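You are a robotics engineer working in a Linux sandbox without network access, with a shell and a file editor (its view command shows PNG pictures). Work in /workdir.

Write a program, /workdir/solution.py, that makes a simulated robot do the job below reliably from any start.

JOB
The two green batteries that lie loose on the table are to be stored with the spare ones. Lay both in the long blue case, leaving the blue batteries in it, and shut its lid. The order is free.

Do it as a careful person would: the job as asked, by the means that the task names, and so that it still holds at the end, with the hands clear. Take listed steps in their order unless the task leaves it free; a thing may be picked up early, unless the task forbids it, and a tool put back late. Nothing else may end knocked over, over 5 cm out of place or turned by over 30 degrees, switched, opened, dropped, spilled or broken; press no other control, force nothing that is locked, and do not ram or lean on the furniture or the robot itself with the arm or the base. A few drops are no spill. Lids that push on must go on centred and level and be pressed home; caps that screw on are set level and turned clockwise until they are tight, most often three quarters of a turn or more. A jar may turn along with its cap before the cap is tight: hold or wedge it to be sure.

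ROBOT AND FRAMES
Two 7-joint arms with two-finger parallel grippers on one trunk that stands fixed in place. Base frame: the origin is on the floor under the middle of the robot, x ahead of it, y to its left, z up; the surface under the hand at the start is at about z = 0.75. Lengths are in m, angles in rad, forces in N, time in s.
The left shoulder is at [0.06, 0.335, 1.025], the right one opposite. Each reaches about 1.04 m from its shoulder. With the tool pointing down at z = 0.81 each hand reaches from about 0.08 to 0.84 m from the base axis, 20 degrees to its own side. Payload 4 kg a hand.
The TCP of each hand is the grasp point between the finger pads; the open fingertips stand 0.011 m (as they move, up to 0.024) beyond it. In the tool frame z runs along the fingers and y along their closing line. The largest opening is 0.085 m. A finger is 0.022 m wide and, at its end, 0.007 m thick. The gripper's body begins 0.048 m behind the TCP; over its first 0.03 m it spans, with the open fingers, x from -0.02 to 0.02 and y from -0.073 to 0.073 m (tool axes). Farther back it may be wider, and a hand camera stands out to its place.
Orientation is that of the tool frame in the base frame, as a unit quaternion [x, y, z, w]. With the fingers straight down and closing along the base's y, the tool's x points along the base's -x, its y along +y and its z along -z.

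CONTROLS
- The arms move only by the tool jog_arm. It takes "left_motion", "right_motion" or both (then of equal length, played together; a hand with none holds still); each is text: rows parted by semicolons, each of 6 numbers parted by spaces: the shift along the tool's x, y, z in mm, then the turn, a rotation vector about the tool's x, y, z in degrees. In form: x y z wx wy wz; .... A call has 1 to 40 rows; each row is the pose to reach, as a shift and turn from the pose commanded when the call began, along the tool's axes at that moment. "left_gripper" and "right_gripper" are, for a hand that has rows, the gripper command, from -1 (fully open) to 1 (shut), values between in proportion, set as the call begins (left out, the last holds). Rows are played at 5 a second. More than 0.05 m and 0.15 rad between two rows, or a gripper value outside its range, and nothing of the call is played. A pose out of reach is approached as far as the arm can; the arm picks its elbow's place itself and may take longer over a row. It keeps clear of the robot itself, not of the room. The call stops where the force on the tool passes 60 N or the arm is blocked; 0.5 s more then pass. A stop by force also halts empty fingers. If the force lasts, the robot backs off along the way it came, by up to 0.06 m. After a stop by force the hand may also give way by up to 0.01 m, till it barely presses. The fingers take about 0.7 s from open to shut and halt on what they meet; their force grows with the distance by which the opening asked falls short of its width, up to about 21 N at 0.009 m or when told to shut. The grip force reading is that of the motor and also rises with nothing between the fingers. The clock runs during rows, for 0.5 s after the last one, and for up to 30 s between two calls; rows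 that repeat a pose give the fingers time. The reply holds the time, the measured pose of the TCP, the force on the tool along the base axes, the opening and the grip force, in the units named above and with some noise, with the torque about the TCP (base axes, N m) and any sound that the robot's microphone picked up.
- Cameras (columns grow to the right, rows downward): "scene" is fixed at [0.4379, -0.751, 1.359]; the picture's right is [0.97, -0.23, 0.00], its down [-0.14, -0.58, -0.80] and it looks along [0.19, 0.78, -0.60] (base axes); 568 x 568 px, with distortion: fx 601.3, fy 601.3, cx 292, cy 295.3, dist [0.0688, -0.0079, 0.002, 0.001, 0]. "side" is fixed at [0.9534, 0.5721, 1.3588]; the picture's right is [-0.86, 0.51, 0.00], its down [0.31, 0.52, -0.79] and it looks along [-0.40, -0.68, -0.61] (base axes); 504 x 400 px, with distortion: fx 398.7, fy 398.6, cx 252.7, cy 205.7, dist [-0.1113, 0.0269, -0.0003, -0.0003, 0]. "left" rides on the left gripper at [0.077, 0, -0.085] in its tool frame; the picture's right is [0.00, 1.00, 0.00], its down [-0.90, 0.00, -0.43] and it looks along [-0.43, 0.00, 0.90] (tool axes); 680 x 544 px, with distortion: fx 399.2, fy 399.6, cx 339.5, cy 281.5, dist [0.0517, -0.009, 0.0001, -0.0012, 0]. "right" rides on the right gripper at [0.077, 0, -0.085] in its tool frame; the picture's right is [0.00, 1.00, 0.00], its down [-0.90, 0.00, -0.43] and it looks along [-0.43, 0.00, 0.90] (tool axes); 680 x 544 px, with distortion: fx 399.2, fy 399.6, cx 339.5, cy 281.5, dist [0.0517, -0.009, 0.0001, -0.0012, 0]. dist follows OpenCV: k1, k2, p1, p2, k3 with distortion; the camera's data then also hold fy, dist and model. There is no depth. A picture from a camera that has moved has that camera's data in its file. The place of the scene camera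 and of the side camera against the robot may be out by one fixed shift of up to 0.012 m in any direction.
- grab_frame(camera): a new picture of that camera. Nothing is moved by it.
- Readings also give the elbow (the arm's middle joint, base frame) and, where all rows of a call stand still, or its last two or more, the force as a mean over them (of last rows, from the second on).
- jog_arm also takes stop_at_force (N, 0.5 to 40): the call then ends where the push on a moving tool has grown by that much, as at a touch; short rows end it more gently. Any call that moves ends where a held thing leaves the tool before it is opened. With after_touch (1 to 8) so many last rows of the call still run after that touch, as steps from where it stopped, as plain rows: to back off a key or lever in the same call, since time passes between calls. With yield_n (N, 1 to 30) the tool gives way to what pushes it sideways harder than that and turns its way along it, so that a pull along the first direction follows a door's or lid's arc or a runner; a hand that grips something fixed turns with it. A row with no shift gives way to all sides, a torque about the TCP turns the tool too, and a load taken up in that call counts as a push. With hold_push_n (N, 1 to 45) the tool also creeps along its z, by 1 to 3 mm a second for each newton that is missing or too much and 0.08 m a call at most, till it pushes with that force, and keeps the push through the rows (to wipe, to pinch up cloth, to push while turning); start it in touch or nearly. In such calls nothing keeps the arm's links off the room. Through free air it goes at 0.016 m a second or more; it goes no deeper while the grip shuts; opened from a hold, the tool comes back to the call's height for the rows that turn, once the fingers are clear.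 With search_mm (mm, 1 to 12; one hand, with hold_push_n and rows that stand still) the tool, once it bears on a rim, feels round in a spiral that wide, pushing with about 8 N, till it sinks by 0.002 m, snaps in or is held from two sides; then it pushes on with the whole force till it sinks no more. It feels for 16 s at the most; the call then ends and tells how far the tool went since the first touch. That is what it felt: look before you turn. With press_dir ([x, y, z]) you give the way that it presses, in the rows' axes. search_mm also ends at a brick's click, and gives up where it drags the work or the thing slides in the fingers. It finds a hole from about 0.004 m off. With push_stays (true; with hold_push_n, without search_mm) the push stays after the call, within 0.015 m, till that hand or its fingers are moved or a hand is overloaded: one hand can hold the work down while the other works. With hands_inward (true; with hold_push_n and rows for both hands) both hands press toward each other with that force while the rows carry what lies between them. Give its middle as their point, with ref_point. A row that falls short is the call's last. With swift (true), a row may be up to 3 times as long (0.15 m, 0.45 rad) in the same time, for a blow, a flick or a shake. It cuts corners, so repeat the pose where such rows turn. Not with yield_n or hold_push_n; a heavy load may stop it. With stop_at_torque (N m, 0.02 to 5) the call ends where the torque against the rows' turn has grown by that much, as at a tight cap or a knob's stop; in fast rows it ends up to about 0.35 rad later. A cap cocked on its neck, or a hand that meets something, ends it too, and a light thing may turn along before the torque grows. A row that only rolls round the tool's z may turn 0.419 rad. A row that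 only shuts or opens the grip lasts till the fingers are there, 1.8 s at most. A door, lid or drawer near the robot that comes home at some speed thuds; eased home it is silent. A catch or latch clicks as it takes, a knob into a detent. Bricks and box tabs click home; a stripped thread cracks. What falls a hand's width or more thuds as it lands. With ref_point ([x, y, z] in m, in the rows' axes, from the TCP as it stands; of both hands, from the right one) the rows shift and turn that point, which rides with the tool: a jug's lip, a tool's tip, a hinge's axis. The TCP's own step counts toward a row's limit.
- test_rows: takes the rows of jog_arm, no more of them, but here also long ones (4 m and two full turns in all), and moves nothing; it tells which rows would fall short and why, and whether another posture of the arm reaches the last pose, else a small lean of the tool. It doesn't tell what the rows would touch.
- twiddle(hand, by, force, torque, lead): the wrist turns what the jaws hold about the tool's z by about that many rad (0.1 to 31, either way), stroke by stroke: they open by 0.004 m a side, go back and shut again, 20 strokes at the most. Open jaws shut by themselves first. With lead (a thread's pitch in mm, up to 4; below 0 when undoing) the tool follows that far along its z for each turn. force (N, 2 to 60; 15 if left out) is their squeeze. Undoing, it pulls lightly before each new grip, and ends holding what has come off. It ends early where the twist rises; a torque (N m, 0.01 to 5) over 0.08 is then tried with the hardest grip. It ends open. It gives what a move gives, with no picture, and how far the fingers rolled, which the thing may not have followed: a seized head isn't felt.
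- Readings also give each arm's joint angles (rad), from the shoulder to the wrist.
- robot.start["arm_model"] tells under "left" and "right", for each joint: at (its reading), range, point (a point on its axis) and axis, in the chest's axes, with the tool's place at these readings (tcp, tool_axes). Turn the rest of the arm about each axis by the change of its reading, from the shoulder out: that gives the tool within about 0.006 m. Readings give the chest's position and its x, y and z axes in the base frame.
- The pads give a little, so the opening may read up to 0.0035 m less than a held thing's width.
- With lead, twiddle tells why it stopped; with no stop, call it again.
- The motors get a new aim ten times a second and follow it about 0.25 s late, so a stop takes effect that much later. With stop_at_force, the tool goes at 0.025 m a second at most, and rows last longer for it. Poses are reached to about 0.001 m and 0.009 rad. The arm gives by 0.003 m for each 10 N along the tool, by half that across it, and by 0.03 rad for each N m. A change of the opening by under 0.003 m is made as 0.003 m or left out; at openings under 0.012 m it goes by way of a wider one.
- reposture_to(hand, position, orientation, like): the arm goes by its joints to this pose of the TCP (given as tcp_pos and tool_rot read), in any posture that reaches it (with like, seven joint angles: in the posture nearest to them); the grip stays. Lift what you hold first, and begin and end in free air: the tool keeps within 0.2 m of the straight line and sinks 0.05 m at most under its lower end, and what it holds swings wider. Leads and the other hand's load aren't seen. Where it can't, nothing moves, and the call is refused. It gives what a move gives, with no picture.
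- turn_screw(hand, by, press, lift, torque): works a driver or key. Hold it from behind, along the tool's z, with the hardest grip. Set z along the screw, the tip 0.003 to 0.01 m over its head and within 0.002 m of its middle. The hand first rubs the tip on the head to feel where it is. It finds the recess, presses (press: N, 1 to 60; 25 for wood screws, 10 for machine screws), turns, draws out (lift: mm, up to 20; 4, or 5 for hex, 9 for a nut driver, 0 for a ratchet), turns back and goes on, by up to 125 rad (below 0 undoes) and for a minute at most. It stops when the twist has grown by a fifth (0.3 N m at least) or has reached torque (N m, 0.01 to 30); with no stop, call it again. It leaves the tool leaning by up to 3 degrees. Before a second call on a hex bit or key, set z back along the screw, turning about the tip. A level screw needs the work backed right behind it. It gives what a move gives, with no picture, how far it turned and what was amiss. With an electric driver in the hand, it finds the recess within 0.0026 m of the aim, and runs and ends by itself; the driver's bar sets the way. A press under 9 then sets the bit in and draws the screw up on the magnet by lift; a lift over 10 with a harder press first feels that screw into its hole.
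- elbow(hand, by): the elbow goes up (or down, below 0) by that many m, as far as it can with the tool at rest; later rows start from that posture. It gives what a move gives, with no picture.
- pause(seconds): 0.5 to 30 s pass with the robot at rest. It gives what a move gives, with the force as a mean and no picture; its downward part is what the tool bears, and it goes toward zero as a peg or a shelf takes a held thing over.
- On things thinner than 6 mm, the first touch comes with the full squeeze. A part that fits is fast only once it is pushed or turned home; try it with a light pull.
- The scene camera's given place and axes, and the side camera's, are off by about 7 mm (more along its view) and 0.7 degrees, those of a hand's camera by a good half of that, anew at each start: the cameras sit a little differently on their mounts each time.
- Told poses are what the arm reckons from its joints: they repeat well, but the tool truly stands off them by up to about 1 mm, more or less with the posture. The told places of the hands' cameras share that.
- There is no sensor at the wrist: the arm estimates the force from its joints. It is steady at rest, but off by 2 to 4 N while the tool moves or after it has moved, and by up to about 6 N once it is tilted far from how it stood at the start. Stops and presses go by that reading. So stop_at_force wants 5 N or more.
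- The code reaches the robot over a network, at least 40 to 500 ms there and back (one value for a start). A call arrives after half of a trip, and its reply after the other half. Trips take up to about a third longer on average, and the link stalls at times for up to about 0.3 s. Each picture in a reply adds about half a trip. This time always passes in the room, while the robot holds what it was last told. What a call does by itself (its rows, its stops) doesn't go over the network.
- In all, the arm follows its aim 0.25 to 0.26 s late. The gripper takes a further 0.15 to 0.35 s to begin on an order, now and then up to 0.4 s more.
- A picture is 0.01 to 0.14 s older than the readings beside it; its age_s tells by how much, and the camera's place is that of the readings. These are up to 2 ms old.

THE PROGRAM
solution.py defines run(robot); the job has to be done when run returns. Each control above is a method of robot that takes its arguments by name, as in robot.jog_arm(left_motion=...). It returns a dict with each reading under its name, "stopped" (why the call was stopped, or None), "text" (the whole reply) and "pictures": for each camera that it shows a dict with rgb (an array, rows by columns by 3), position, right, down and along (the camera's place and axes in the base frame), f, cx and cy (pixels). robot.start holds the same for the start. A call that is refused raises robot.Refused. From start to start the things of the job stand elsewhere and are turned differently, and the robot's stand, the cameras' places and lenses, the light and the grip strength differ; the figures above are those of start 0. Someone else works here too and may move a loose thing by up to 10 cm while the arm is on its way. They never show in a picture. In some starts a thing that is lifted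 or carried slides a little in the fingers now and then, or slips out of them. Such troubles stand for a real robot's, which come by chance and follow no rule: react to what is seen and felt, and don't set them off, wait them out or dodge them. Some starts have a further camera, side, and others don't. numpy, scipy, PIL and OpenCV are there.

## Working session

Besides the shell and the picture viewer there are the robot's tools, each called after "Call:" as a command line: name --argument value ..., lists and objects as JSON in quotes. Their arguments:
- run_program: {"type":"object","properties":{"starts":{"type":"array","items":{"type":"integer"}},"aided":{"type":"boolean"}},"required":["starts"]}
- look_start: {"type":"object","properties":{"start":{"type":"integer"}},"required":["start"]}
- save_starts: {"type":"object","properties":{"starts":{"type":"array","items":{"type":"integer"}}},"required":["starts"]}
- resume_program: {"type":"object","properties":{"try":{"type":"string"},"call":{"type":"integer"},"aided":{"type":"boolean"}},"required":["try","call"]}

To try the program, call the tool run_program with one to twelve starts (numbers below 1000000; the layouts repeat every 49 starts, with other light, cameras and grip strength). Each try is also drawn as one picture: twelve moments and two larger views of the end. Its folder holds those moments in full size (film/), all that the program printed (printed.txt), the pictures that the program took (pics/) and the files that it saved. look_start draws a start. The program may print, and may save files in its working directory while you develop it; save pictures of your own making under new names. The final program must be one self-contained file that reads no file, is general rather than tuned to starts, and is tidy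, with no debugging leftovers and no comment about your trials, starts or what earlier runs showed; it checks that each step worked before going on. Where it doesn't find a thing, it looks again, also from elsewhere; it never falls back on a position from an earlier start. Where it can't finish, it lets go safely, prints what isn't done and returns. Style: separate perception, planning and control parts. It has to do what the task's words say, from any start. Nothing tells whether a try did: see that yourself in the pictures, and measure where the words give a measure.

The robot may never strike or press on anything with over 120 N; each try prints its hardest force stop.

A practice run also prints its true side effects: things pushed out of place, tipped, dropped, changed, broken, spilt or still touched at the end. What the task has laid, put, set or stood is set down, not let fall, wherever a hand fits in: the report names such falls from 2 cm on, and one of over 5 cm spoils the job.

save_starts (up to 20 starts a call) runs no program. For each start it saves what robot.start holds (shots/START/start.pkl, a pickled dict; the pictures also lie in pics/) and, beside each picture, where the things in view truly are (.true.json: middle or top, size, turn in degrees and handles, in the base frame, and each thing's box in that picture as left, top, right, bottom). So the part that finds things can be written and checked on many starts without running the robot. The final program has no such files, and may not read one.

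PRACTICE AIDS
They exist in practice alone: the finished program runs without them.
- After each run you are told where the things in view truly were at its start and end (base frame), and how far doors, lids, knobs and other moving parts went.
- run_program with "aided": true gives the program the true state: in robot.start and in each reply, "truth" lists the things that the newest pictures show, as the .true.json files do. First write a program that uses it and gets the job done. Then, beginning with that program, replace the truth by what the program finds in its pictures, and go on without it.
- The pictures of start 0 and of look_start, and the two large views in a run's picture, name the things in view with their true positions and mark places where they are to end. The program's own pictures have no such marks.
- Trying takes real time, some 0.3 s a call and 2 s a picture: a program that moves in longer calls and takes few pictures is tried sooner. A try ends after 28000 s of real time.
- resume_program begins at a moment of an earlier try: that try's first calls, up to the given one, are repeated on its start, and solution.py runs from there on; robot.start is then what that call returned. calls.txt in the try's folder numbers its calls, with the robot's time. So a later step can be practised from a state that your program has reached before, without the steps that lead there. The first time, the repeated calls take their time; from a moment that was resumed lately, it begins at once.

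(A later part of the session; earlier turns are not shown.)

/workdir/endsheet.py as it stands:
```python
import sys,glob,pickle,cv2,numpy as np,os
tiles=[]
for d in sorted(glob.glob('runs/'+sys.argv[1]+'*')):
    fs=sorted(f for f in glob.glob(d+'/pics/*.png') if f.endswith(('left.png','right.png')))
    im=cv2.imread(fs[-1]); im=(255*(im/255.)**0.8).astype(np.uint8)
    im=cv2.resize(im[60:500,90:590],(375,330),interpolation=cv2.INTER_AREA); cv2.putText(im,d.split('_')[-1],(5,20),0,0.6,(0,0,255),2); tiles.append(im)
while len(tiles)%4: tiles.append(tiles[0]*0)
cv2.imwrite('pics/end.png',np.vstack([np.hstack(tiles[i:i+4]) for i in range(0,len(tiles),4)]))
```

View /workdir/pics/end.png

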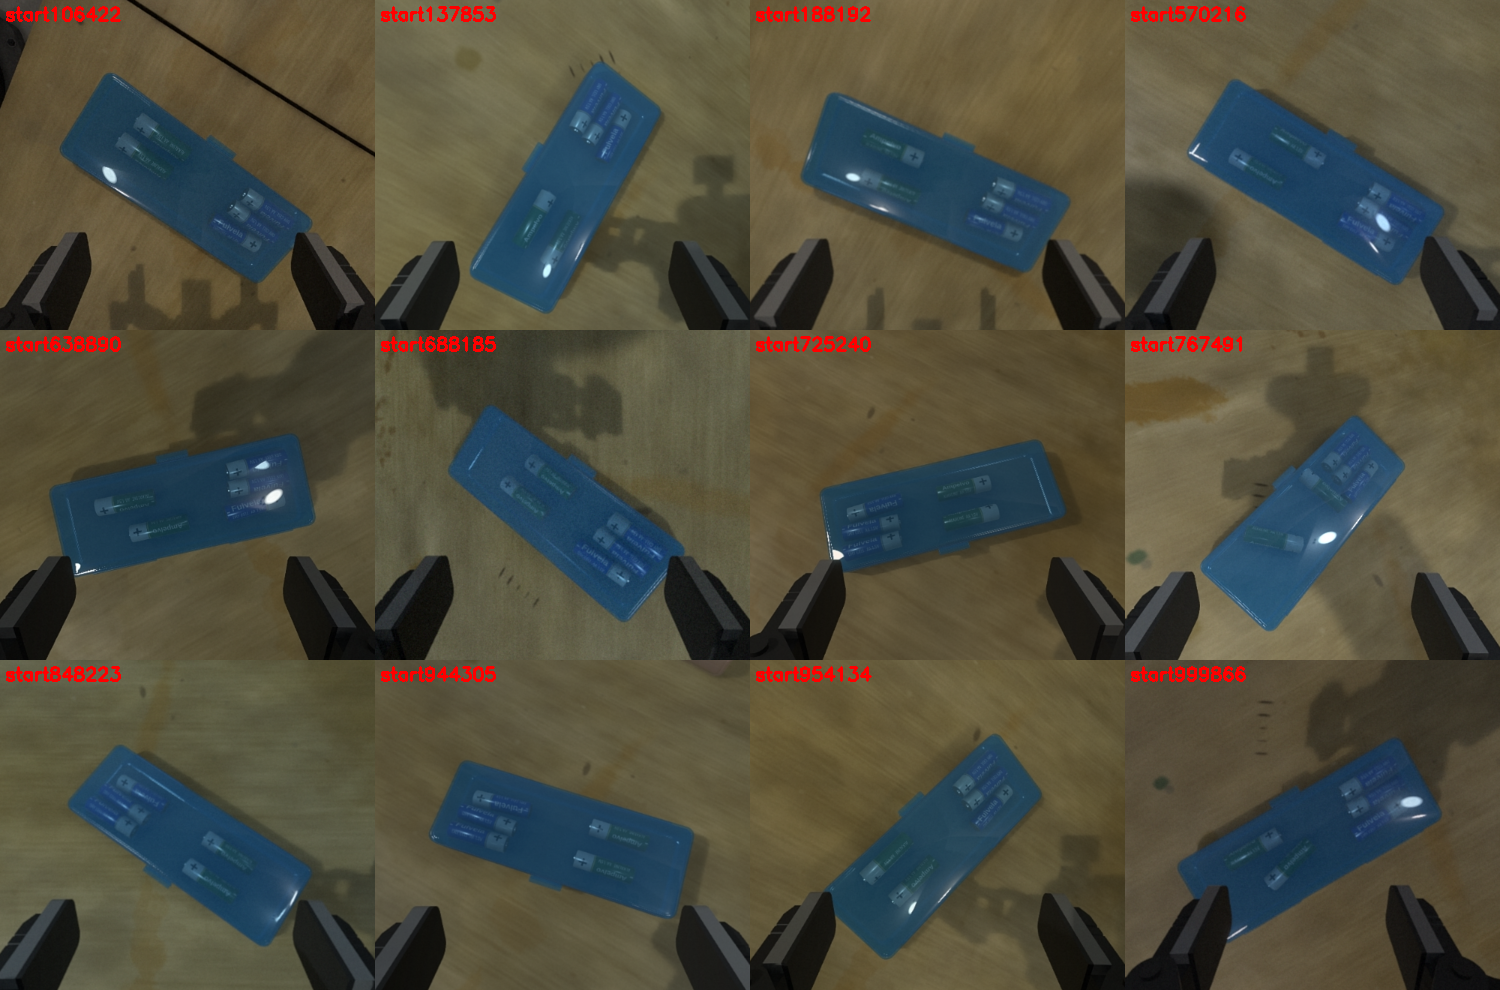

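View /workdir/runs/025_start767491/film.png

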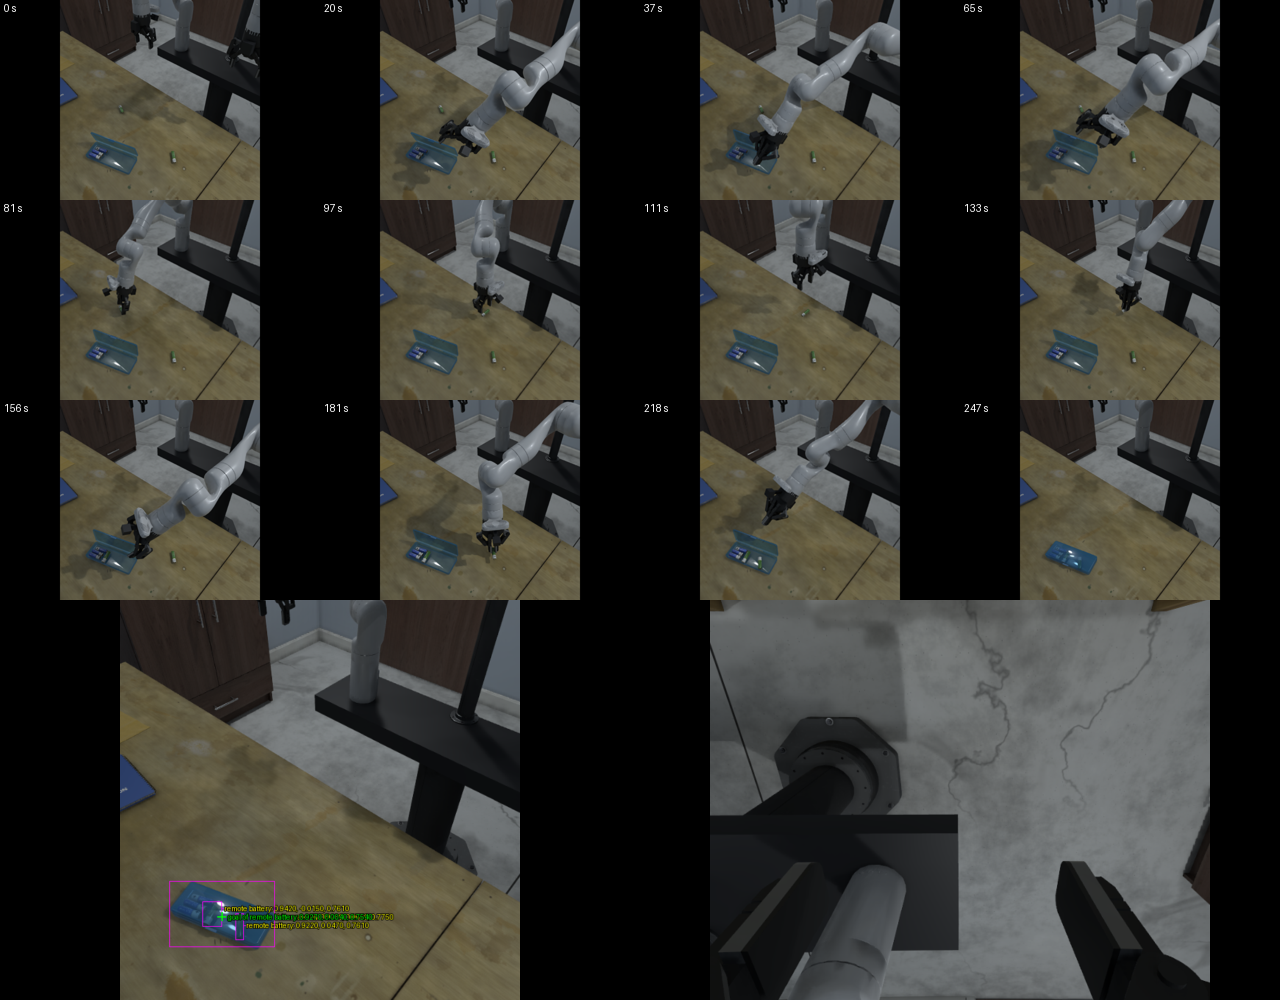

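Call:
run_program --starts '[520741,839951,537305,340704,644332,176792,171049,686256,514404,510280,269710,199607]'

```text
start 520741: the program ran to its end; ended at 152 s after 81 calls; force stops 0; side effects: none; picture: runs/026_start520741/film.png
truly, at the start (base frame, m): remote battery middle [0.668, -0.276, 0.757], turned -177.0 degrees; blue case top [0.722, 0.072, 0.754], turned -159.0 degrees; remote battery middle [0.748, 0.189, 0.757], turned -59.0 degrees; blue case lid middle [0.735, 0.038, 0.809], turned to 79.9 degrees (shut 0.0, open 95.0); blue case middle [0.722, 0.072, 0.76], turned -159.0 degrees; new battery middle [0.776, 0.115, 0.761], turned -157.0 degrees; new battery middle [0.78, 0.099, 0.761], turned -160.0 degrees
truly, at the end (base frame, m): remote battery middle [0.691, 0.053, 0.761], turned -158.0 degrees; blue case top [0.722, 0.072, 0.754], turned -159.0 degrees; remote battery middle [0.686, 0.075, 0.761], turned -158.0 degrees; blue case lid middle [0.722, 0.073, 0.775], turned to -0.0 degrees (shut 0.0, open 95.0)
truly, parts that move: blue case lid turns from 0 (shut) to 95 (open) degrees: 79.9 at the start, -0 to 79.9 on the way, -0 at the end; pink case lid turns from 0 (shut) to 95 (open) degrees: -0 at the start, -0 to -0 on the way, -0 at the end; tester cradle spring slides from 0 (shut) to 6 (open) mm: -0 at the start, -0 to -0 on the way, -0 at the end
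Done: both green batteries lie in the case and its lid is shut.

start 839951: the program ran to its end; ended at 223 s after 105 calls; force stops 0; side effects: none; picture: runs/026_start839951/film.png
truly, at the start (base frame, m): remote battery middle [0.705, -0.319, 0.757], turned 155.0 degrees; blue case top [0.792, 0.078, 0.754], turned 133.0 degrees; remote battery middle [0.623, -0.017, 0.757], turned -151.0 degrees; blue case lid middle [0.765, 0.053, 0.809], turned to 79.9 degrees (shut 0.0, open 95.0); blue case middle [0.792, 0.078, 0.76], turned 133.0 degrees; new battery middle [0.822, 0.026, 0.761], turned -43.0 degrees; new battery middle [0.838, 0.034, 0.761], turned 132.0 degrees; new battery middle [0.851, 0.043, 0.761], turned 135.0 degrees
truly, at the end (base frame, m): remote battery middle [0.812, 0.069, 0.761], turned 55.0 degrees; blue case top [0.792, 0.078, 0.754], turned 133.0 degrees; remote battery middle [0.752, 0.124, 0.761], turned 42.0 degrees; blue case lid middle [0.793, 0.078, 0.775], turned to -0.0 degrees (shut 0.0, open 95.0)
truly, parts that move: blue case lid turns from 0 (shut) to 95 (open) degrees: 79.9 at the start, -0 to 79.9 on the way, -0 at the end; pink case lid turns from 0 (shut) to 95 (open) degrees: -0 at the start, -0 to -0 on the way, -0 at the end; test button slides from 0 (shut) to 3 (open) mm: -0 at the start, -0 to -0 on the way, -0 at the end
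Done: both green batteries lie in the case and its lid is shut.

start 537305: the program ran to its end; ended at 213 s after 116 calls; force stops 0; side effects: none; picture: runs/026_start537305/film.png
truly, at the start (base frame, m): remote battery middle [0.738, -0.37, 0.757], turned 84.0 degrees; blue case top [0.823, 0.013, 0.754], turned -27.0 degrees; remote battery middle [0.874, 0.129, 0.757], turned -179.0 degrees; blue case lid middle [0.839, 0.045, 0.809], turned to 79.9 degrees (shut 0.0, open 95.0)
truly, at the end (base frame, m): remote battery middle [0.873, -0.013, 0.761], turned 33.0 degrees; blue case top [0.823, 0.013, 0.754], turned -27.0 degrees; remote battery middle [0.821, 0.013, 0.761], turned 33.0 degrees; blue case lid middle [0.823, 0.012, 0.775], turned to -0.0 degrees (shut 0.0, open 95.0)
truly, parts that move: blue case lid turns from 0 (shut) to 95 (open) degrees: 79.9 at the start, -0 to 79.9 on the way, -0 at the end; pink case lid turns from 0 (shut) to 95 (open) degrees: -0 at the start, -0 to -0 on the way, -0 at the end; test button slides from 0 (shut) to 3 (open) mm: -0 at the start, -0 to -0 on the way, -0 at the end
Done: both green batteries lie in the case and its lid is shut.

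start 340704: the program ran to its end; ended at 182 s after 98 calls; force stops 0; side effects: none; picture: runs/026_start340704/film.png
truly, at the start (base frame, m): remote battery middle [0.963, -0.149, 0.757], turned 164.0 degrees; blue case top [0.806, 0.152, 0.754], turned -116.0 degrees; remote battery middle [0.695, 0.228, 0.757], turned 61.0 degrees; blue case lid middle [0.838, 0.136, 0.809], turned to 79.9 degrees (shut 0.0, open 95.0); new battery middle [0.817, 0.22, 0.761], turned -114.0 degrees; remote control middle [0.812, 0.54, 0.763], turned -86.0 degrees
truly, at the end (base frame, m): remote battery middle [0.811, 0.153, 0.761], turned -177.0 degrees; blue case top [0.806, 0.152, 0.754], turned -116.0 degrees; remote battery middle [0.781, 0.116, 0.761], turned 65.0 degrees; blue case lid middle [0.805, 0.152, 0.775], turned to -0.0 degrees (shut 0.0, open 95.0)
truly, parts that move: blue case lid turns from 0 (shut) to 95 (open) degrees: 79.9 at the start, -0 to 89 on the way, -0 at the end; reverse button slides from 0 (shut) to 2 (open) mm: -0 at the start, -0 to -0 on the way, -0 at the end; pink case lid turns from 0 (shut) to 95 (open) degrees: -0 at the start, -0 to -0 on the way, -0 at the end; forward button slides from 0 (shut) to 2 (open) mm: -0 at the start, -0 to -0 on the way, -0 at the end; tester cradle spring slides from 0 (shut) to 6 (open) mm: -0 at the start, -0 to -0 on the way, -0 at the end; test button slides from 0 (shut) to 3 (open) mm: -0 at the start, -0 to -0 on the way, -0 at the end; tester needle turns from -50 (shut) to 50 (open) degrees: -50 at the start, -50 to -50 on the way, -50 at the end
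Done: both green batteries lie in the case and its lid is shut.

start 644332: the program ran to its end; ended at 204 s after 104 calls; force stops 0; side effects: none; picture: runs/026_start644332/film.png
truly, at the start (base frame, m): remote battery middle [0.658, 0.016, 0.757], turned -77.0 degrees; blue case top [0.824, 0.078, 0.754], turned 35.0 degrees; remote battery middle [0.598, 0.123, 0.757], turned -48.0 degrees; blue case lid middle [0.803, 0.107, 0.809], turned to 79.9 degrees (shut 0.0, open 95.0); new battery middle [0.769, 0.055, 0.761], turned -141.0 degrees; new battery middle [0.774, 0.038, 0.761], turned 34.0 degrees; new battery middle [0.782, 0.023, 0.761], turned 37.0 degrees; blue case middle [0.824, 0.078, 0.76], turned 35.0 degrees
truly, at the end (base frame, m): remote battery middle [0.832, 0.08, 0.761], turned 125.0 degrees; blue case top [0.825, 0.077, 0.754], turned 35.0 degrees; remote battery middle [0.852, 0.094, 0.761], turned 124.0 degrees; blue case lid middle [0.825, 0.077, 0.775], turned to -0.0 degrees (shut 0.0, open 95.0)
truly, parts that move: blue case lid turns from 0 (shut) to 95 (open) degrees: 79.9 at the start, -0 to 88.9 on the way, -0 at the end; pink case lid turns from 0 (shut) to 95 (open) degrees: -0 at the start, -0 to -0 on the way, -0 at the end
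Done: both green batteries lie in the case and its lid is shut.

start 176792: the program ran to its end; ended at 177 s after 81 calls; force stops 0; side effects: none; picture: runs/026_start176792/film.png
truly, at the start (base frame, m): remote battery middle [0.774, -0.313, 0.757], turned 136.0 degrees; blue case top [0.58, -0.136, 0.754], turned 173.0 degrees; remote battery middle [0.765, 0.234, 0.757], turned 109.0 degrees; blue case lid middle [0.575, -0.172, 0.809], turned to 79.9 degrees (shut 0.0, open 95.0); blue case middle [0.58, -0.136, 0.76], turned 173.0 degrees; new battery middle [0.648, -0.124, 0.761], turned 175.0 degrees; new battery middle [0.644, -0.14, 0.761], turned 172.0 degrees; new battery middle [0.636, -0.156, 0.761], turned -3.0 degrees
truly, at the end (base frame, m): remote battery middle [0.54, -0.14, 0.761], turned -7.0 degrees; blue case top [0.581, -0.136, 0.754], turned 173.0 degrees; remote battery middle [0.561, -0.112, 0.761], turned -7.0 degrees; blue case lid middle [0.581, -0.135, 0.775], turned to -0.0 degrees (shut 0.0, open 95.0)
truly, parts that move: blue case lid turns from 0 (shut) to 95 (open) degrees: 79.9 at the start, -0 to 79.9 on the way, -0 at the end; pink case lid turns from 0 (shut) to 95 (open) degrees: -0 at the start, -0 to -0 on the way, -0 at the end
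Done: both green batteries lie in the case and its lid is shut.

start 171049: the program ran to its end; ended at 225 s after 124 calls; force stops 0; side effects: none; picture: runs/026_start171049/film.png
truly, at the start (base frame, m): remote battery middle [0.673, 0.032, 0.757], turned 89.0 degrees; blue case top [0.765, -0.162, 0.754], turned 35.0 degrees; remote battery middle [0.827, 0.204, 0.757], turned -20.0 degrees; blue case lid middle [0.744, -0.133, 0.809], turned to 79.9 degrees (shut 0.0, open 95.0); new battery middle [0.715, -0.202, 0.761], turned 34.0 degrees; new battery middle [0.71, -0.185, 0.761], turned -141.0 degrees; new battery middle [0.722, -0.216, 0.761], turned 37.0 degrees; blue case middle [0.765, -0.162, 0.76], turned 35.0 degrees
truly, at the end (base frame, m): remote battery middle [0.792, -0.16, 0.761], turned 35.0 degrees; blue case top [0.765, -0.162, 0.754], turned 35.0 degrees; remote battery middle [0.778, -0.137, 0.761], turned -145.0 degrees; blue case lid middle [0.766, -0.163, 0.775], turned to -0.0 degrees (shut 0.0, open 95.0)
truly, parts that move: blue case lid turns from 0 (shut) to 95 (open) degrees: 79.9 at the start, -0 to 89 on the way, -0 at the end; pink case lid turns from 0 (shut) to 95 (open) degrees: -0 at the start, -0 to -0 on the way, -0 at the end; reverse button slides from 0 (shut) to 2 (open) mm: -0 at the start, -0 to -0 on the way, -0 at the end; forward button slides from 0 (shut) to 2 (open) mm: -0 at the start, -0 to -0 on the way, -0 at the end
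Done: both green batteries lie in the case and its lid is shut.

start 686256: the program ran to its end; ended at 181 s after 98 calls; force stops 0; side effects: none; picture: runs/026_start686256/film.png
truly, at the start (base frame, m): remote battery middle [0.635, -0.331, 0.757], turned -73.0 degrees; blue case top [0.761, -0.162, 0.754], turned 130.0 degrees; remote battery middle [0.786, 0.214, 0.757], turned -128.0 degrees; blue case lid middle [0.733, -0.185, 0.809], turned to 79.9 degrees (shut 0.0, open 95.0); blue case middle [0.761, -0.162, 0.76], turned 130.0 degrees; new battery middle [0.788, -0.215, 0.761], turned -46.0 degrees; new battery middle [0.805, -0.209, 0.761], turned 129.0 degrees; new battery middle [0.819, -0.2, 0.761], turned 132.0 degrees
truly, at the end (base frame, m): remote battery middle [0.747, -0.117, 0.761], turned -49.0 degrees; blue case top [0.761, -0.162, 0.754], turned 129.0 degrees; remote battery middle [0.773, -0.169, 0.761], turned 67.0 degrees; blue case lid middle [0.762, -0.161, 0.775], turned to -0.0 degrees (shut 0.0, open 95.0)
truly, parts that move: blue case lid turns from 0 (shut) to 95 (open) degrees: 79.9 at the start, -0 to 89.4 on the way, -0 at the end; pink case lid turns from 0 (shut) to 95 (open) degrees: -0 at the start, -0 to -0 on the way, -0 at the end; test button slides from 0 (shut) to 3 (open) mm: -0 at the start, -0 to -0 on the way, -0 at the end; reverse button slides from 0 (shut) to 2 (open) mm: -0 at the start, -0 to -0 on the way, -0 at the end; forward button slides from 0 (shut) to 2 (open) mm: -0 at the start, -0 to -0 on the way, -0 at the end; clear case lid turns from 0 (shut) to 95 (open) degrees: -0 at the start, -0 to -0 on the way, -0 at the end; tester cradle spring slides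 from 0 (shut) to 6 (open) mm: -0 at the start, -0 to -0 on the way, -0 at the end
Done: both green batteries lie in the case and its lid is shut.

start 514404: the program ran to its end; ended at 254 s after 125 calls; force stops 0; side effects: none; picture: runs/026_start514404/film.png
truly, at the start (base frame, m): remote battery middle [0.821, -0.282, 0.757], turned -132.0 degrees; blue case top [0.744, -0.047, 0.754], turned 50.0 degrees; remote battery middle [0.965, 0.219, 0.757], turned -142.0 degrees; blue case lid middle [0.716, -0.024, 0.809], turned to 79.9 degrees (shut 0.0, open 95.0); new battery middle [0.706, -0.099, 0.761], turned 49.0 degrees; new battery middle [0.717, -0.111, 0.761], turned 52.0 degrees; new battery middle [0.697, -0.083, 0.761], turned -126.0 degrees
truly, at the end (base frame, m): remote battery middle [0.751, -0.039, 0.761], turned -38.0 degrees; blue case top [0.745, -0.047, 0.754], turned 50.0 degrees; remote battery middle [0.787, 0.001, 0.761], turned -38.0 degrees; blue case lid middle [0.746, -0.047, 0.775], turned to -0.0 degrees (shut 0.0, open 95.0)
truly, parts that move: blue case lid turns from 0 (shut) to 95 (open) degrees: 79.9 at the start, -0 to 89.4 on the way, -0 at the end; test button slides from 0 (shut) to 3 (open) mm: -0 at the start, -0 to -0 on the way, -0 at the end; pink case lid turns from 0 (shut) to 95 (open) degrees: -0 at the start, -0 to -0 on the way, -0 at the end; clear case lid turns from 0 (shut) to 95 (open) degrees: -0 at the start, -0 to -0 on the way, -0 at the end
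Done: both green batteries lie in the case and its lid is shut.

start 510280: the program ran to its end; ended at 167 s after 80 calls; force stops 0; side effects: none; picture: runs/026_start510280/film.png
truly, at the start (base frame, m): remote battery middle [0.913, 0.009, 0.757], turned -129.0 degrees; blue case top [0.652, 0.253, 0.754], turned 174.0 degrees; remote battery middle [0.683, 0.139, 0.757], turned -55.0 degrees; blue case lid middle [0.648, 0.217, 0.809], turned to 79.9 degrees (shut 0.0, open 95.0); blue case middle [0.652, 0.253, 0.76], turned 174.0 degrees; new battery middle [0.72, 0.266, 0.761], turned 176.0 degrees; new battery middle [0.716, 0.25, 0.761], turned 173.0 degrees; new battery middle [0.708, 0.234, 0.761], turned -2.0 degrees
truly, at the end (base frame, m): remote battery middle [0.624, 0.245, 0.761], turned 173.0 degrees; blue case top [0.652, 0.253, 0.754], turned 174.0 degrees; remote battery middle [0.631, 0.271, 0.761], turned 174.0 degrees; blue case lid middle [0.652, 0.254, 0.775], turned to -0.0 degrees (shut 0.0, open 95.0)
truly, parts that move: blue case lid turns from 0 (shut) to 95 (open) degrees: 79.9 at the start, -0 to 79.9 on the way, -0 at the end; reverse button slides from 0 (shut) to 2 (open) mm: -0 at the start, -0 to -0 on the way, -0 at the end; forward button slides from 0 (shut) to 2 (open) mm: -0 at the start, -0 to -0 on the way, -0 at the end; pink case lid turns from 0 (shut) to 95 (open) degrees: -0 at the start, -0 to -0 on the way, -0 at the end; clear case lid turns from 0 (shut) to 95 (open) degrees: -0 at the start, -0 to -0 on the way, -0 at the end
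Done: both green batteries lie in the case and its lid is shut.

start 269710: the program ran to its end; ended at 165 s after 81 calls; force stops 0; side effects: none; picture: runs/026_start269710/film.png
truly, at the start (base frame, m): remote battery middle [0.831, -0.139, 0.757], turned -149.0 degrees; blue case top [0.671, 0.043, 0.754], turned -64.0 degrees; remote battery middle [0.817, 0.088, 0.757], turned -64.0 degrees; blue case lid middle [0.703, 0.059, 0.809], turned to 79.9 degrees (shut 0.0, open 95.0); new battery middle [0.624, 0.093, 0.761], turned -62.0 degrees; new battery middle [0.639, 0.098, 0.761], turned -65.0 degrees; new battery middle [0.657, 0.101, 0.761], turned 120.0 degrees; blue case middle [0.671, 0.043, 0.76], turned -64.0 degrees
truly, at the end (base frame, m): remote battery middle [0.699, -0.012, 0.761], turned -153.0 degrees; blue case top [0.671, 0.043, 0.754], turned -64.0 degrees; remote battery middle [0.676, 0.034, 0.761], turned 26.0 degrees; blue case lid middle [0.67, 0.042, 0.775], turned to -0.0 degrees (shut 0.0, open 95.0)
truly, parts that move: blue case lid turns from 0 (shut) to 95 (open) degrees: 79.9 at the start, -0 to 79.9 on the way, -0 at the end; tester cradle spring slides from 0 (shut) to 6 (open) mm: -0 at the start, -0 to -0 on the way, -0 at the end; pink case lid turns from 0 (shut) to 95 (open) degrees: -0 at the start, -0 to -0 on the way, -0 at the end; test button slides from 0 (shut) to 3 (open) mm: -0 at the start, -0 to -0 on the way, -0 at the end
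Done: both green batteries lie in the case and its lid is shut.

start 199607: the program ran to its end; ended at 173 s after 102 calls; force stops 0; side effects: none; picture: runs/026_start199607/film.png
truly, at the start (base frame, m): remote battery middle [0.641, -0.186, 0.757], turned 6.0 degrees; blue case top [0.732, 0.083, 0.754], turned -81.0 degrees; remote battery middle [0.717, 0.233, 0.757], turned -109.0 degrees; blue case lid middle [0.768, 0.089, 0.809], turned to 79.9 degrees (shut 0.0, open 95.0); new battery middle [0.701, 0.145, 0.761], turned -79.0 degrees; new battery middle [0.718, 0.145, 0.761], turned -82.0 degrees; blue case middle [0.732, 0.083, 0.76], turned -81.0 degrees
truly, at the end (base frame, m): remote battery middle [0.72, 0.056, 0.761], turned 99.0 degrees; blue case top [0.732, 0.083, 0.754], turned -81.0 degrees; remote battery middle [0.745, 0.057, 0.761], turned -80.0 degrees; blue case lid middle [0.731, 0.083, 0.775], turned to -0.0 degrees (shut 0.0, open 95.0)
truly, parts that move: blue case lid turns from 0 (shut) to 95 (open) degrees: 79.9 at the start, -0 to 79.9 on the way, -0 at the end; pink case lid turns from 0 (shut) to 95 (open) degrees: -0 at the start, -0 to -0 on the way, -0 at the end
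Looking again, as the left hand was stopped on its way.
Looking again, as the left hand was stopped on its way.
Done: both green batteries lie in the case and its lid is shut.
```

Call:
run_program --starts '[876079,337913,144193,131143,541218,861579,877752,286843,782221,763703,237348,450871]'

```text
start 876079: the program ran to its end; ended at 193 s after 99 calls; force stops 0; side effects: none; picture: runs/027_start876079/film.png
truly, at the start (base frame, m): remote battery middle [0.867, -0.182, 0.757], turned 125.0 degrees; blue case top [0.585, 0.159, 0.754], turned -154.0 degrees; remote battery middle [0.657, 0.263, 0.757], turned 3.0 degrees; blue case lid middle [0.601, 0.127, 0.809], turned to 79.9 degrees (shut 0.0, open 95.0); new battery middle [0.635, 0.206, 0.761], turned -152.0 degrees; new battery middle [0.64, 0.191, 0.761], turned -155.0 degrees; yellow duster middle [0.673, -0.742, 0.751], its own corners [[0.563, -0.649, 0.751], [0.578, -0.846, 0.752], [0.776, -0.831, 0.752], [0.761, -0.635, 0.752]], 100% lying open; blue case middle [0.585, 0.159, 0.76], turned -154.0 degrees; new battery middle [0.643, 0.173, 0.761], turned 30.0 degrees; remote control middle [0.762, 0.59, 0.763], turned -86.0 degrees; reverse button middle [0.796, 0.584, 0.777], slid to -0.0 (shut 0.0, open 0.002); notebook middle [0.78, -0.48, 0.756], turned -6.0 degrees; forward button middle [0.795, 0.601, 0.777], slid to -0.0 (shut 0.0, open 0.002)
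truly, at the end (base frame, m): remote battery middle [0.563, 0.13, 0.761], turned -154.0 degrees; blue case top [0.585, 0.159, 0.754], turned -154.0 degrees; remote battery middle [0.548, 0.154, 0.761], turned 26.0 degrees; blue case lid middle [0.585, 0.16, 0.775], turned to -0.0 degrees (shut 0.0, open 95.0)
truly, parts that move: blue case lid turns from 0 (shut) to 95 (open) degrees: 79.9 at the start, -0 to 79.9 on the way, -0 at the end; reverse button slides from 0 (shut) to 2 (open) mm: -0 at the start, -0 to -0 on the way, -0 at the end; forward button slides from 0 (shut) to 2 (open) mm: -0 at the start, -0 to -0 on the way, -0 at the end; pink case lid turns from 0 (shut) to 95 (open) degrees: -0 at the start, -0 to -0 on the way, -0 at the end; tester cradle spring slides from 0 (shut) to 6 (open) mm: -0 at the start, -0 to -0 on the way, -0 at the end; test button slides from 0 (shut) to 3 (open) mm: -0 at the start, -0 to -0 on the way, -0 at the end
Done: both green batteries lie in the case and its lid is shut.

start 337913: the program ran to its end; ended at 205 s after 107 calls; force stops 0; side effects: none; picture: runs/027_start337913/film.png
truly, at the start (base frame, m): remote battery middle [0.813, -0.077, 0.757], turned -179.0 degrees; blue case top [0.563, 0.19, 0.754], turned 80.0 degrees; remote battery middle [0.776, 0.209, 0.757], turned -164.0 degrees; blue case lid middle [0.528, 0.196, 0.809], turned to 79.9 degrees (shut 0.0, open 95.0); blue case middle [0.563, 0.19, 0.76], turned 80.0 degrees; new battery middle [0.54, 0.135, 0.761], turned -96.0 degrees; new battery middle [0.556, 0.126, 0.761], turned 79.0 degrees; new battery middle [0.571, 0.121, 0.761], turned 82.0 degrees; yellow duster middle [0.673, -0.692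, 0.751], its own corners [[0.563, -0.599, 0.751], [0.578, -0.796, 0.752], [0.776, -0.782, 0.752], [0.761, -0.585, 0.752]], 100% lying open; notebook middle [0.78, -0.43, 0.756], turned -6.0 degrees
truly, at the end (base frame, m): remote battery middle [0.559, 0.21, 0.761], turned -85.0 degrees; blue case top [0.564, 0.19, 0.754], turned 80.0 degrees; remote battery middle [0.586, 0.218, 0.761], turned 80.0 degrees; blue case lid middle [0.565, 0.189, 0.775], turned to -0.0 degrees (shut 0.0, open 95.0)
truly, parts that move: blue case lid turns from 0 (shut) to 95 (open) degrees: 79.9 at the start, -0 to 79.9 on the way, -0 at the end; pink case lid turns from 0 (shut) to 95 (open) degrees: -0 at the start, -0 to -0 on the way, -0 at the end; tester cradle spring slides from 0 (shut) to 6 (open) mm: -0 at the start, -0 to -0 on the way, -0 at the end
Done: both green batteries lie in the case and its lid is shut.

start 144193: the program ran to its end; ended at 140 s after 81 calls; force stops 0; side effects: none; picture: runs/027_start144193/film.png
truly, at the start (base frame, m): remote battery middle [0.711, -0.196, 0.757], turned 92.0 degrees; blue case top [0.784, -0.062, 0.754], turned -149.0 degrees; remote battery middle [0.672, 0.247, 0.757], turned -113.0 degrees; blue case lid middle [0.802, -0.093, 0.809], turned to 79.9 degrees (shut 0.0, open 95.0)
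truly, at the end (base frame, m): remote battery middle [0.734, -0.094, 0.761], turned -59.0 degrees; blue case top [0.784, -0.062, 0.754], turned -149.0 degrees; remote battery middle [0.772, -0.07, 0.761], turned 151.0 degrees; blue case lid middle [0.784, -0.061, 0.775], turned to -0.0 degrees (shut 0.0, open 95.0)
truly, parts that move: blue case lid turns from 0 (shut) to 95 (open) degrees: 79.9 at the start, -0 to 79.9 on the way, -0 at the end; test button slides from 0 (shut) to 3 (open) mm: -0 at the start, -0 to -0 on the way, -0 at the end; pink case lid turns from 0 (shut) to 95 (open) degrees: -0 at the start, -0 to -0 on the way, -0 at the end
Done: both green batteries lie in the case and its lid is shut.

start 131143: the program ran to its end; ended at 189 s after 94 calls; force stops 0; side effects: none; picture: runs/027_start131143/film.png
truly, at the start (base frame, m): remote battery middle [0.673, -0.212, 0.757], turned 96.0 degrees; blue case top [0.782, -0.084, 0.754], turned 78.0 degrees; remote battery middle [0.545, 0.418, 0.757], turned 42.0 degrees; blue case lid middle [0.747, -0.076, 0.809], turned to 79.9 degrees (shut 0.0, open 95.0)
truly, at the end (base frame, m): remote battery middle [0.781, -0.075, 0.761], turned -13.0 degrees; blue case top [0.782, -0.084, 0.754], turned 78.0 degrees; remote battery middle [0.796, -0.056, 0.761], turned -179.0 degrees; blue case lid middle [0.783, -0.084, 0.775], turned to -0.0 degrees (shut 0.0, open 95.0)
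truly, parts that move: blue case lid turns from 0 (shut) to 95 (open) degrees: 79.9 at the start, -0 to 91.3 on the way, -0 at the end; tester cradle spring slides from 0 (shut) to 6 (open) mm: -0 at the start, -0 to -0 on the way, -0 at the end; test button slides from 0 (shut) to 3 (open) mm: -0 at the start, -0 to -0 on the way, -0 at the end; pink case lid turns from 0 (shut) to 95 (open) degrees: -0 at the start, -0 to -0 on the way, -0 at the end
Done: both green batteries lie in the case and its lid is shut.

start 541218: the program ran to its end; ended at 203 s after 104 calls; force stops 0; side effects: none; picture: runs/027_start541218/film.png
truly, at the start (base frame, m): remote battery middle [0.873, -0.134, 0.757], turned 85.0 degrees; blue case top [0.651, 0.122, 0.754], turned 77.0 degrees; remote battery middle [0.917, 0.164, 0.757], turned 62.0 degrees; blue case lid middle [0.616, 0.13, 0.809], turned to 79.9 degrees (shut 0.0, open 95.0); blue case middle [0.651, 0.122, 0.76], turned 77.0 degrees; new battery middle [0.626, 0.068, 0.761], turned -99.0 degrees; new battery middle [0.641, 0.059, 0.761], turned 76.0 degrees; new battery middle [0.656, 0.053, 0.761], turned 79.0 degrees
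truly, at the end (base frame, m): remote battery middle [0.664, 0.183, 0.761], turned -12.0 degrees; blue case top [0.652, 0.122, 0.754], turned 77.0 degrees; remote battery middle [0.677, 0.138, 0.761], turned -102.0 degrees; blue case lid middle [0.653, 0.121, 0.775], turned to -0.0 degrees (shut 0.0, open 95.0)
truly, parts that move: blue case lid turns from 0 (shut) to 95 (open) degrees: 79.9 at the start, -0 to 79.9 on the way, -0 at the end; pink case lid turns from 0 (shut) to 95 (open) degrees: -0 at the start, -0 to -0 on the way, -0 at the end; test button slides from 0 (shut) to 3 (open) mm: -0 at the start, -0 to -0 on the way, -0 at the end; tester cradle spring slides from 0 (shut) to 6 (open) mm: -0 at the start, -0 to -0 on the way, -0 at the end
Done: both green batteries lie in the case and its lid is shut.

start 861579: the program ran to its end; ended at 208 s after 87 calls; force stops 0; side effects: none; picture: runs/027_start861579/film.png
truly, at the start (base frame, m): remote battery middle [0.744, -0.197, 0.757], turned -39.0 degrees; blue case top [0.588, 0.099, 0.754], turned -106.0 degrees; remote battery middle [0.747, 0.183, 0.757], turned 42.0 degrees; blue case lid middle [0.623, 0.089, 0.809], turned to 79.9 degrees (shut 0.0, open 95.0); new battery middle [0.587, 0.168, 0.761], turned -104.0 degrees; new battery middle [0.601, 0.162, 0.761], turned -107.0 degrees; new battery middle [0.616, 0.151, 0.761], turned 78.0 degrees; blue case middle [0.588, 0.099, 0.76], turned -106.0 degrees; yellow duster middle [0.723, -0.692, 0.751], its own corners [[0.613, -0.599, 0.751], [0.628, -0.796, 0.752], [0.826, -0.781, 0.752], [0.811, -0.585, 0.752]], 100% lying open
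truly, at the end (base frame, m): remote battery middle [0.591, 0.063, 0.761], turned -103.0 degrees; blue case top [0.588, 0.099, 0.754], turned -106.0 degrees; remote battery middle [0.564, 0.069, 0.761], turned 75.0 degrees; blue case lid middle [0.587, 0.099, 0.775], turned to -0.0 degrees (shut 0.0, open 95.0)
truly, parts that move: blue case lid turns from 0 (shut) to 95 (open) degrees: 79.9 at the start, -0 to 79.9 on the way, -0 at the end; pink case lid turns from 0 (shut) to 95 (open) degrees: -0 at the start, -0 to -0 on the way, -0 at the end; reverse button slides from 0 (shut) to 2 (open) mm: -0 at the start, -0 to -0 on the way, -0 at the end
Done: both green batteries lie in the case and its lid is shut.

start 877752: the program ran to its end; ended at 209 s after 95 calls; force stops 0; side effects: none; picture: runs/027_start877752/film.png
truly, at the start (base frame, m): remote battery middle [0.711, -0.051, 0.757], turned 165.0 degrees; blue case top [0.879, 0.226, 0.754], turned 30.0 degrees; remote battery middle [0.55, 0.33, 0.757], turned 52.0 degrees; blue case lid middle [0.861, 0.257, 0.809], turned to 79.9 degrees (shut 0.0, open 95.0)
truly, at the end (base frame, m): remote battery middle [0.893, 0.23, 0.761], turned -74.0 degrees; blue case top [0.88, 0.226, 0.754], turned 30.0 degrees; remote battery middle [0.909, 0.244, 0.761], turned -61.0 degrees; blue case lid middle [0.88, 0.225, 0.775], turned to -0.0 degrees (shut 0.0, open 95.0)
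truly, parts that move: blue case lid turns from 0 (shut) to 95 (open) degrees: 79.9 at the start, -0 to 89.6 on the way, -0 at the end; pink case lid turns from 0 (shut) to 95 (open) degrees: -0 at the start, -0 to -0 on the way, -0 at the end; reverse button slides from 0 (shut) to 2 (open) mm: -0 at the start, -0 to -0 on the way, -0 at the end; forward button slides from 0 (shut) to 2 (open) mm: -0 at the start, -0 to -0 on the way, -0 at the end; tester cradle spring slides from 0 (shut) to 6 (open) mm: -0 at the start, -0 to -0 on the way, -0 at the end; test button slides from 0 (shut) to 3 (open) mm: -0 at the start, -0 to -0 on the way, -0 at the end; clear case lid turns from 0 (shut) to 95 (open) degrees: -0 at the start, -0 to -0 on the way, -0 at the end
Done: both green batteries lie in the case and its lid is shut.

start 286843: the program ran to its end; ended at 184 s after 108 calls; force stops 0; side effects: none; picture: runs/027_start286843/film.png
truly, at the start (base frame, m): remote battery middle [0.716, -0.232, 0.757], turned -45.0 degrees; blue case top [0.85, -0.03, 0.754], turned -18.0 degrees; remote battery middle [0.826, 0.201, 0.757], turned -88.0 degrees; blue case lid middle [0.861, 0.004, 0.809], turned to 79.9 degrees (shut 0.0, open 95.0); new battery middle [0.781, -0.029, 0.761], turned -16.0 degrees; new battery middle [0.788, -0.015, 0.761], turned -19.0 degrees; new battery middle [0.799, 0.0, 0.761], turned 166.0 degrees; blue case middle [0.85, -0.03, 0.76], turned -18.0 degrees
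truly, at the end (base frame, m): remote battery middle [0.903, -0.046, 0.761], turned 42.0 degrees; blue case top [0.85, -0.03, 0.754], turned -18.0 degrees; remote battery middle [0.857, -0.033, 0.761], turned -138.0 degrees; blue case lid middle [0.85, -0.031, 0.775], turned to -0.0 degrees (shut 0.0, open 95.0)
truly, parts that move: blue case lid turns from 0 (shut) to 95 (open) degrees: 79.9 at the start, -0 to 79.9 on the way, -0 at the end; pink case lid turns from 0 (shut) to 95 (open) degrees: -0 at the start, -0 to -0 on the way, -0 at the end; reverse button slides from 0 (shut) to 2 (open) mm: -0 at the start, -0 to -0 on the way, -0 at the end; forward button slides from 0 (shut) to 2 (open) mm: -0 at the start, -0 to -0 on the way, -0 at the end
Done: both green batteries lie in the case and its lid is shut.

start 782221: the program ran to its end; ended at 159 s after 81 calls; force stops 0; side effects: none; picture: runs/027_start782221/film.png
truly, at the start (base frame, m): remote battery middle [0.804, -0.249, 0.757], turned -125.0 degrees; blue case top [0.646, -0.188, 0.754], turned 176.0 degrees; remote battery middle [0.691, 0.225, 0.757], turned -137.0 degrees; blue case lid middle [0.643, -0.224, 0.809], turned to 79.9 degrees (shut 0.0, open 95.0); blue case middle [0.646, -0.188, 0.76], turned 176.0 degrees; new battery middle [0.703, -0.205, 0.761], turned 0.0 degrees; new battery middle [0.71, -0.189, 0.761], turned 175.0 degrees; new battery middle [0.713, -0.173, 0.761], turned 178.0 degrees
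truly, at the end (base frame, m): remote battery middle [0.581, -0.187, 0.761], turned 86.0 degrees; blue case top [0.646, -0.188, 0.754], turned 176.0 degrees; remote battery middle [0.624, -0.188, 0.761], turned 86.0 degrees; blue case lid middle [0.646, -0.187, 0.775], turned to -0.0 degrees (shut 0.0, open 95.0)
truly, parts that move: blue case lid turns from 0 (shut) to 95 (open) degrees: 79.9 at the start, -0 to 79.9 on the way, -0 at the end; pink case lid turns from 0 (shut) to 95 (open) degrees: -0 at the start, -0 to -0 on the way, -0 at the end
Done: both green batteries lie in the case and its lid is shut.

start 763703: the program ran to its end; ended at 162 s after 77 calls; force stops 0; side effects: none; picture: runs/027_start763703/film.png
truly, at the start (base frame, m): remote battery middle [0.702, -0.28, 0.757], turned 127.0 degrees; blue case top [0.611, -0.145, 0.754], turned 89.0 degrees; remote battery middle [0.588, 0.025, 0.757], turned -91.0 degrees; blue case lid middle [0.575, -0.144, 0.809], turned to 79.9 degrees (shut 0.0, open 95.0); new battery middle [0.597, -0.203, 0.761], turned -87.0 degrees; new battery middle [0.614, -0.209, 0.761], turned 88.0 degrees; new battery middle [0.63, -0.212, 0.761], turned 91.0 degrees; blue case middle [0.611, -0.145, 0.76], turned 89.0 degrees
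truly, at the end (base frame, m): remote battery middle [0.61, -0.135, 0.761], turned 14.0 degrees; blue case top [0.612, -0.145, 0.754], turned 89.0 degrees; remote battery middle [0.611, -0.086, 0.761], turned 179.0 degrees; blue case lid middle [0.613, -0.145, 0.775], turned to -0.0 degrees (shut 0.0, open 95.0)
truly, parts that move: blue case lid turns from 0 (shut) to 95 (open) degrees: 79.9 at the start, -0 to 79.9 on the way, -0 at the end; pink case lid turns from 0 (shut) to 95 (open) degrees: -0 at the start, -0 to -0 on the way, -0 at the end
Done: both green batteries lie in the case and its lid is shut.

start 237348: the program ran to its end; ended at 175 s after 81 calls; force stops 0; side effects: none; picture: runs/027_start237348/film.png
truly, at the start (base frame, m): remote battery middle [0.737, -0.312, 0.757], turned -122.0 degrees; blue case top [0.641, 0.078, 0.754], turned -161.0 degrees; remote battery middle [0.797, 0.006, 0.757], turned -103.0 degrees; blue case lid middle [0.653, 0.044, 0.809], turned to 79.9 degrees (shut 0.0, open 95.0); blue case middle [0.641, 0.078, 0.76], turned -161.0 degrees; new battery middle [0.697, 0.118, 0.761], turned -159.0 degrees; new battery middle [0.7, 0.103, 0.761], turned -162.0 degrees; new battery middle [0.7, 0.085, 0.761], turned 23.0 degrees
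truly, at the end (base frame, m): remote battery middle [0.616, 0.061, 0.761], turned -161.0 degrees; blue case top [0.641, 0.078, 0.754], turned -161.0 degrees; remote battery middle [0.61, 0.085, 0.761], turned -161.0 degrees; blue case lid middle [0.641, 0.079, 0.775], turned to -0.0 degrees (shut 0.0, open 95.0)
truly, parts that move: blue case lid turns from 0 (shut) to 95 (open) degrees: 79.9 at the start, -0 to 79.9 on the way, -0 at the end; pink case lid turns from 0 (shut) to 95 (open) degrees: -0 at the start, -0 to -0 on the way, -0 at the end; tester cradle spring slides from 0 (shut) to 6 (open) mm: -0 at the start, -0 to -0 on the way, -0 at the end; test button slides from 0 (shut) to 3 (open) mm: -0 at the start, -0 to -0 on the way, -0 at the end
Done: both green batteries lie in the case and its lid is shut.

start 450871: the program ran to its end; ended at 131 s after 86 calls; force stops 0; side effects: none; picture: runs/027_start450871/film.png
truly, at the start (base frame, m): remote battery middle [0.653, -0.164, 0.757], turned -45.0 degrees; blue case top [0.782, 0.04, 0.754], turned -32.0 degrees; remote battery middle [0.714, 0.358, 0.757], turned -27.0 degrees; blue case lid middle [0.801, 0.071, 0.809], turned to 79.9 degrees (shut 0.0, open 95.0); new battery middle [0.725, 0.07, 0.761], turned -33.0 degrees; new battery middle [0.715, 0.057, 0.761], turned -30.0 degrees; new battery middle [0.739, 0.081, 0.761], turned 152.0 degrees
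truly, at the end (base frame, m): remote battery middle [0.812, 0.037, 0.761], turned -31.0 degrees; blue case top [0.783, 0.039, 0.754], turned -32.0 degrees; remote battery middle [0.795, 0.014, 0.761], turned -32.0 degrees; blue case lid middle [0.783, 0.039, 0.775], turned to -0.0 degrees (shut 0.0, open 95.0)
truly, parts that move: blue case lid turns from 0 (shut) to 95 (open) degrees: 79.9 at the start, -0 to 79.9 on the way, -0 at the end; pink case lid turns from 0 (shut) to 95 (open) degrees: -0 at the start, -0 to -0 on the way, -0 at the end; reverse button slides from 0 (shut) to 2 (open) mm: -0 at the start, -0 to -0 on the way, -0 at the end; forward button slides from 0 (shut) to 2 (open) mm: -0 at the start, -0 to -0 on the way, -0 at the end
Done: both green batteries lie in the case and its lid is shut.
```

```bash
cd /workdir && cmp solution.py dev/full.py && echo same && ls runs | tail -30 && cat runs/026_start199607/printed.txt && cat runs/026_start199607/calls.txt | head -120
```

```text
same
025_start725240
025_start767491
025_start848223
025_start944305
025_start954134
025_start999866
026_start171049
026_start176792
026_start199607
026_start269710
026_start340704
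026_start510280
026_start514404
026_start520741
026_start537305
026_start644332
026_start686256
026_start839951
027_start131143
027_start144193
027_start237348
027_start286843
027_start337913
027_start450871
027_start541218
027_start763703
027_start782221
027_start861579
027_start876079
027_start877752
Looking again, as the left hand was stopped on its way.
Looking again, as the left hand was stopped on its way.
Done: both green batteries lie in the case and its lid is shut.
1 7.7 s reposture_to
2 8.4 s jog_arm
3 13.6 s reposture_to
4 14.6 s jog_arm
5 14.7 s grab_frame
6 14.9 s grab_frame
7 17.0 s jog_arm
8 20.0 s reposture_to
9 21.5 s jog_arm
10 21.5 s grab_frame
11 22.4 s jog_arm
12 24.3 s jog_arm
13 24.4 s grab_frame
14 27.3 s jog_arm
15 29.2 s jog_arm
16 30.4 s jog_arm
17 30.4 s grab_frame
18 31.0 s test_rows
19 31.0 s grab_frame
20 32.5 s jog_arm
21 34.9 s jog_arm
22 37.2 s jog_arm
23 39.0 s jog_arm
24 39.1 s grab_frame
25 42.0 s jog_arm
26 43.2 s jog_arm
27 44.1 s jog_arm
28 46.1 s jog_arm
29 47.1 s jog_arm
30 52.5 s reposture_to
31 53.9 s jog_arm
32 54.0 s grab_frame
33 54.3 s grab_frame
34 58.2 s jog_arm
35 67.8 s reposture_to
36 69.8 s jog_arm
37 69.8 s grab_frame
38 70.8 s jog_arm
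39 73.0 s jog_arm
40 73.1 s grab_frame
41 76.0 s jog_arm
42 77.9 s jog_arm
43 78.8 s jog_arm
44 78.9 s grab_frame
45 79.6 s test_rows
46 79.7 s grab_frame
47 82.7 s jog_arm
48 84.0 s jog_arm
49 85.2 s jog_arm
50 87.3 s jog_arm
51 89.9 s jog_arm
52 91.1 s jog_arm
53 92.2 s jog_arm
54 94.2 s jog_arm
55 94.3 s grab_frame
56 94.9 s test_rows
57 95.0 s grab_frame
58 97.1 s jog_arm
59 98.3 s jog_arm
60 99.6 s jog_arm
61 101.6 s jog_arm
62 104.0 s jog_arm
63 105.1 s jog_arm
64 106.3 s jog_arm
65 108.3 s jog_arm
66 108.3 s grab_frame
67 108.8 s grab_frame
68 111.0 s jog_arm
69 112.0 s jog_arm
70 118.3 s jog_arm
71 119.3 s jog_arm
72 119.4 s grab_frame
73 120.3 s jog_arm
74 122.1 s jog_arm
75 122.2 s grab_frame
76 125.1 s jog_arm
77 126.2 s jog_arm
78 127.3 s jog_arm
79 129.3 s jog_arm
80 130.4 s jog_arm
81 137.5 s reposture_to
82 138.9 s jog_arm
83 139.0 s grab_frame
84 140.4 s jog_arm
85 144.4 s reposture_to
86 145.9 s jog_arm
87 146.0 s grab_frame
88 146.9 s jog_arm
89 147.6 s jog_arm
90 147.7 s grab_frame
91 150.7 s jog_arm
92 157.1 s jog_arm
93 159.2 s jog_arm
94 160.5 s jog_arm
95 161.5 s jog_arm
96 165.8 s reposture_to
97 167.3 s jog_arm
98 167.4 s grab_frame
99 168.6 s jog_arm
100 172.3 s reposture_to
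101 173.1 s jog_arm
```

```bash
cd /workdir && python endsheet.py 026 && cp pics/end.png pics/end026.png && python endsheet.py 027 && cp pics/end.png pics/end027.png && ls -la pics/end02*.png
```

```text
-rw-r--r-- 1 agent agent 1811656 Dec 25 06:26 pics/end026.png
-rw-r--r-- 1 agent agent 1853386 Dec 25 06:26 pics/end027.png
```

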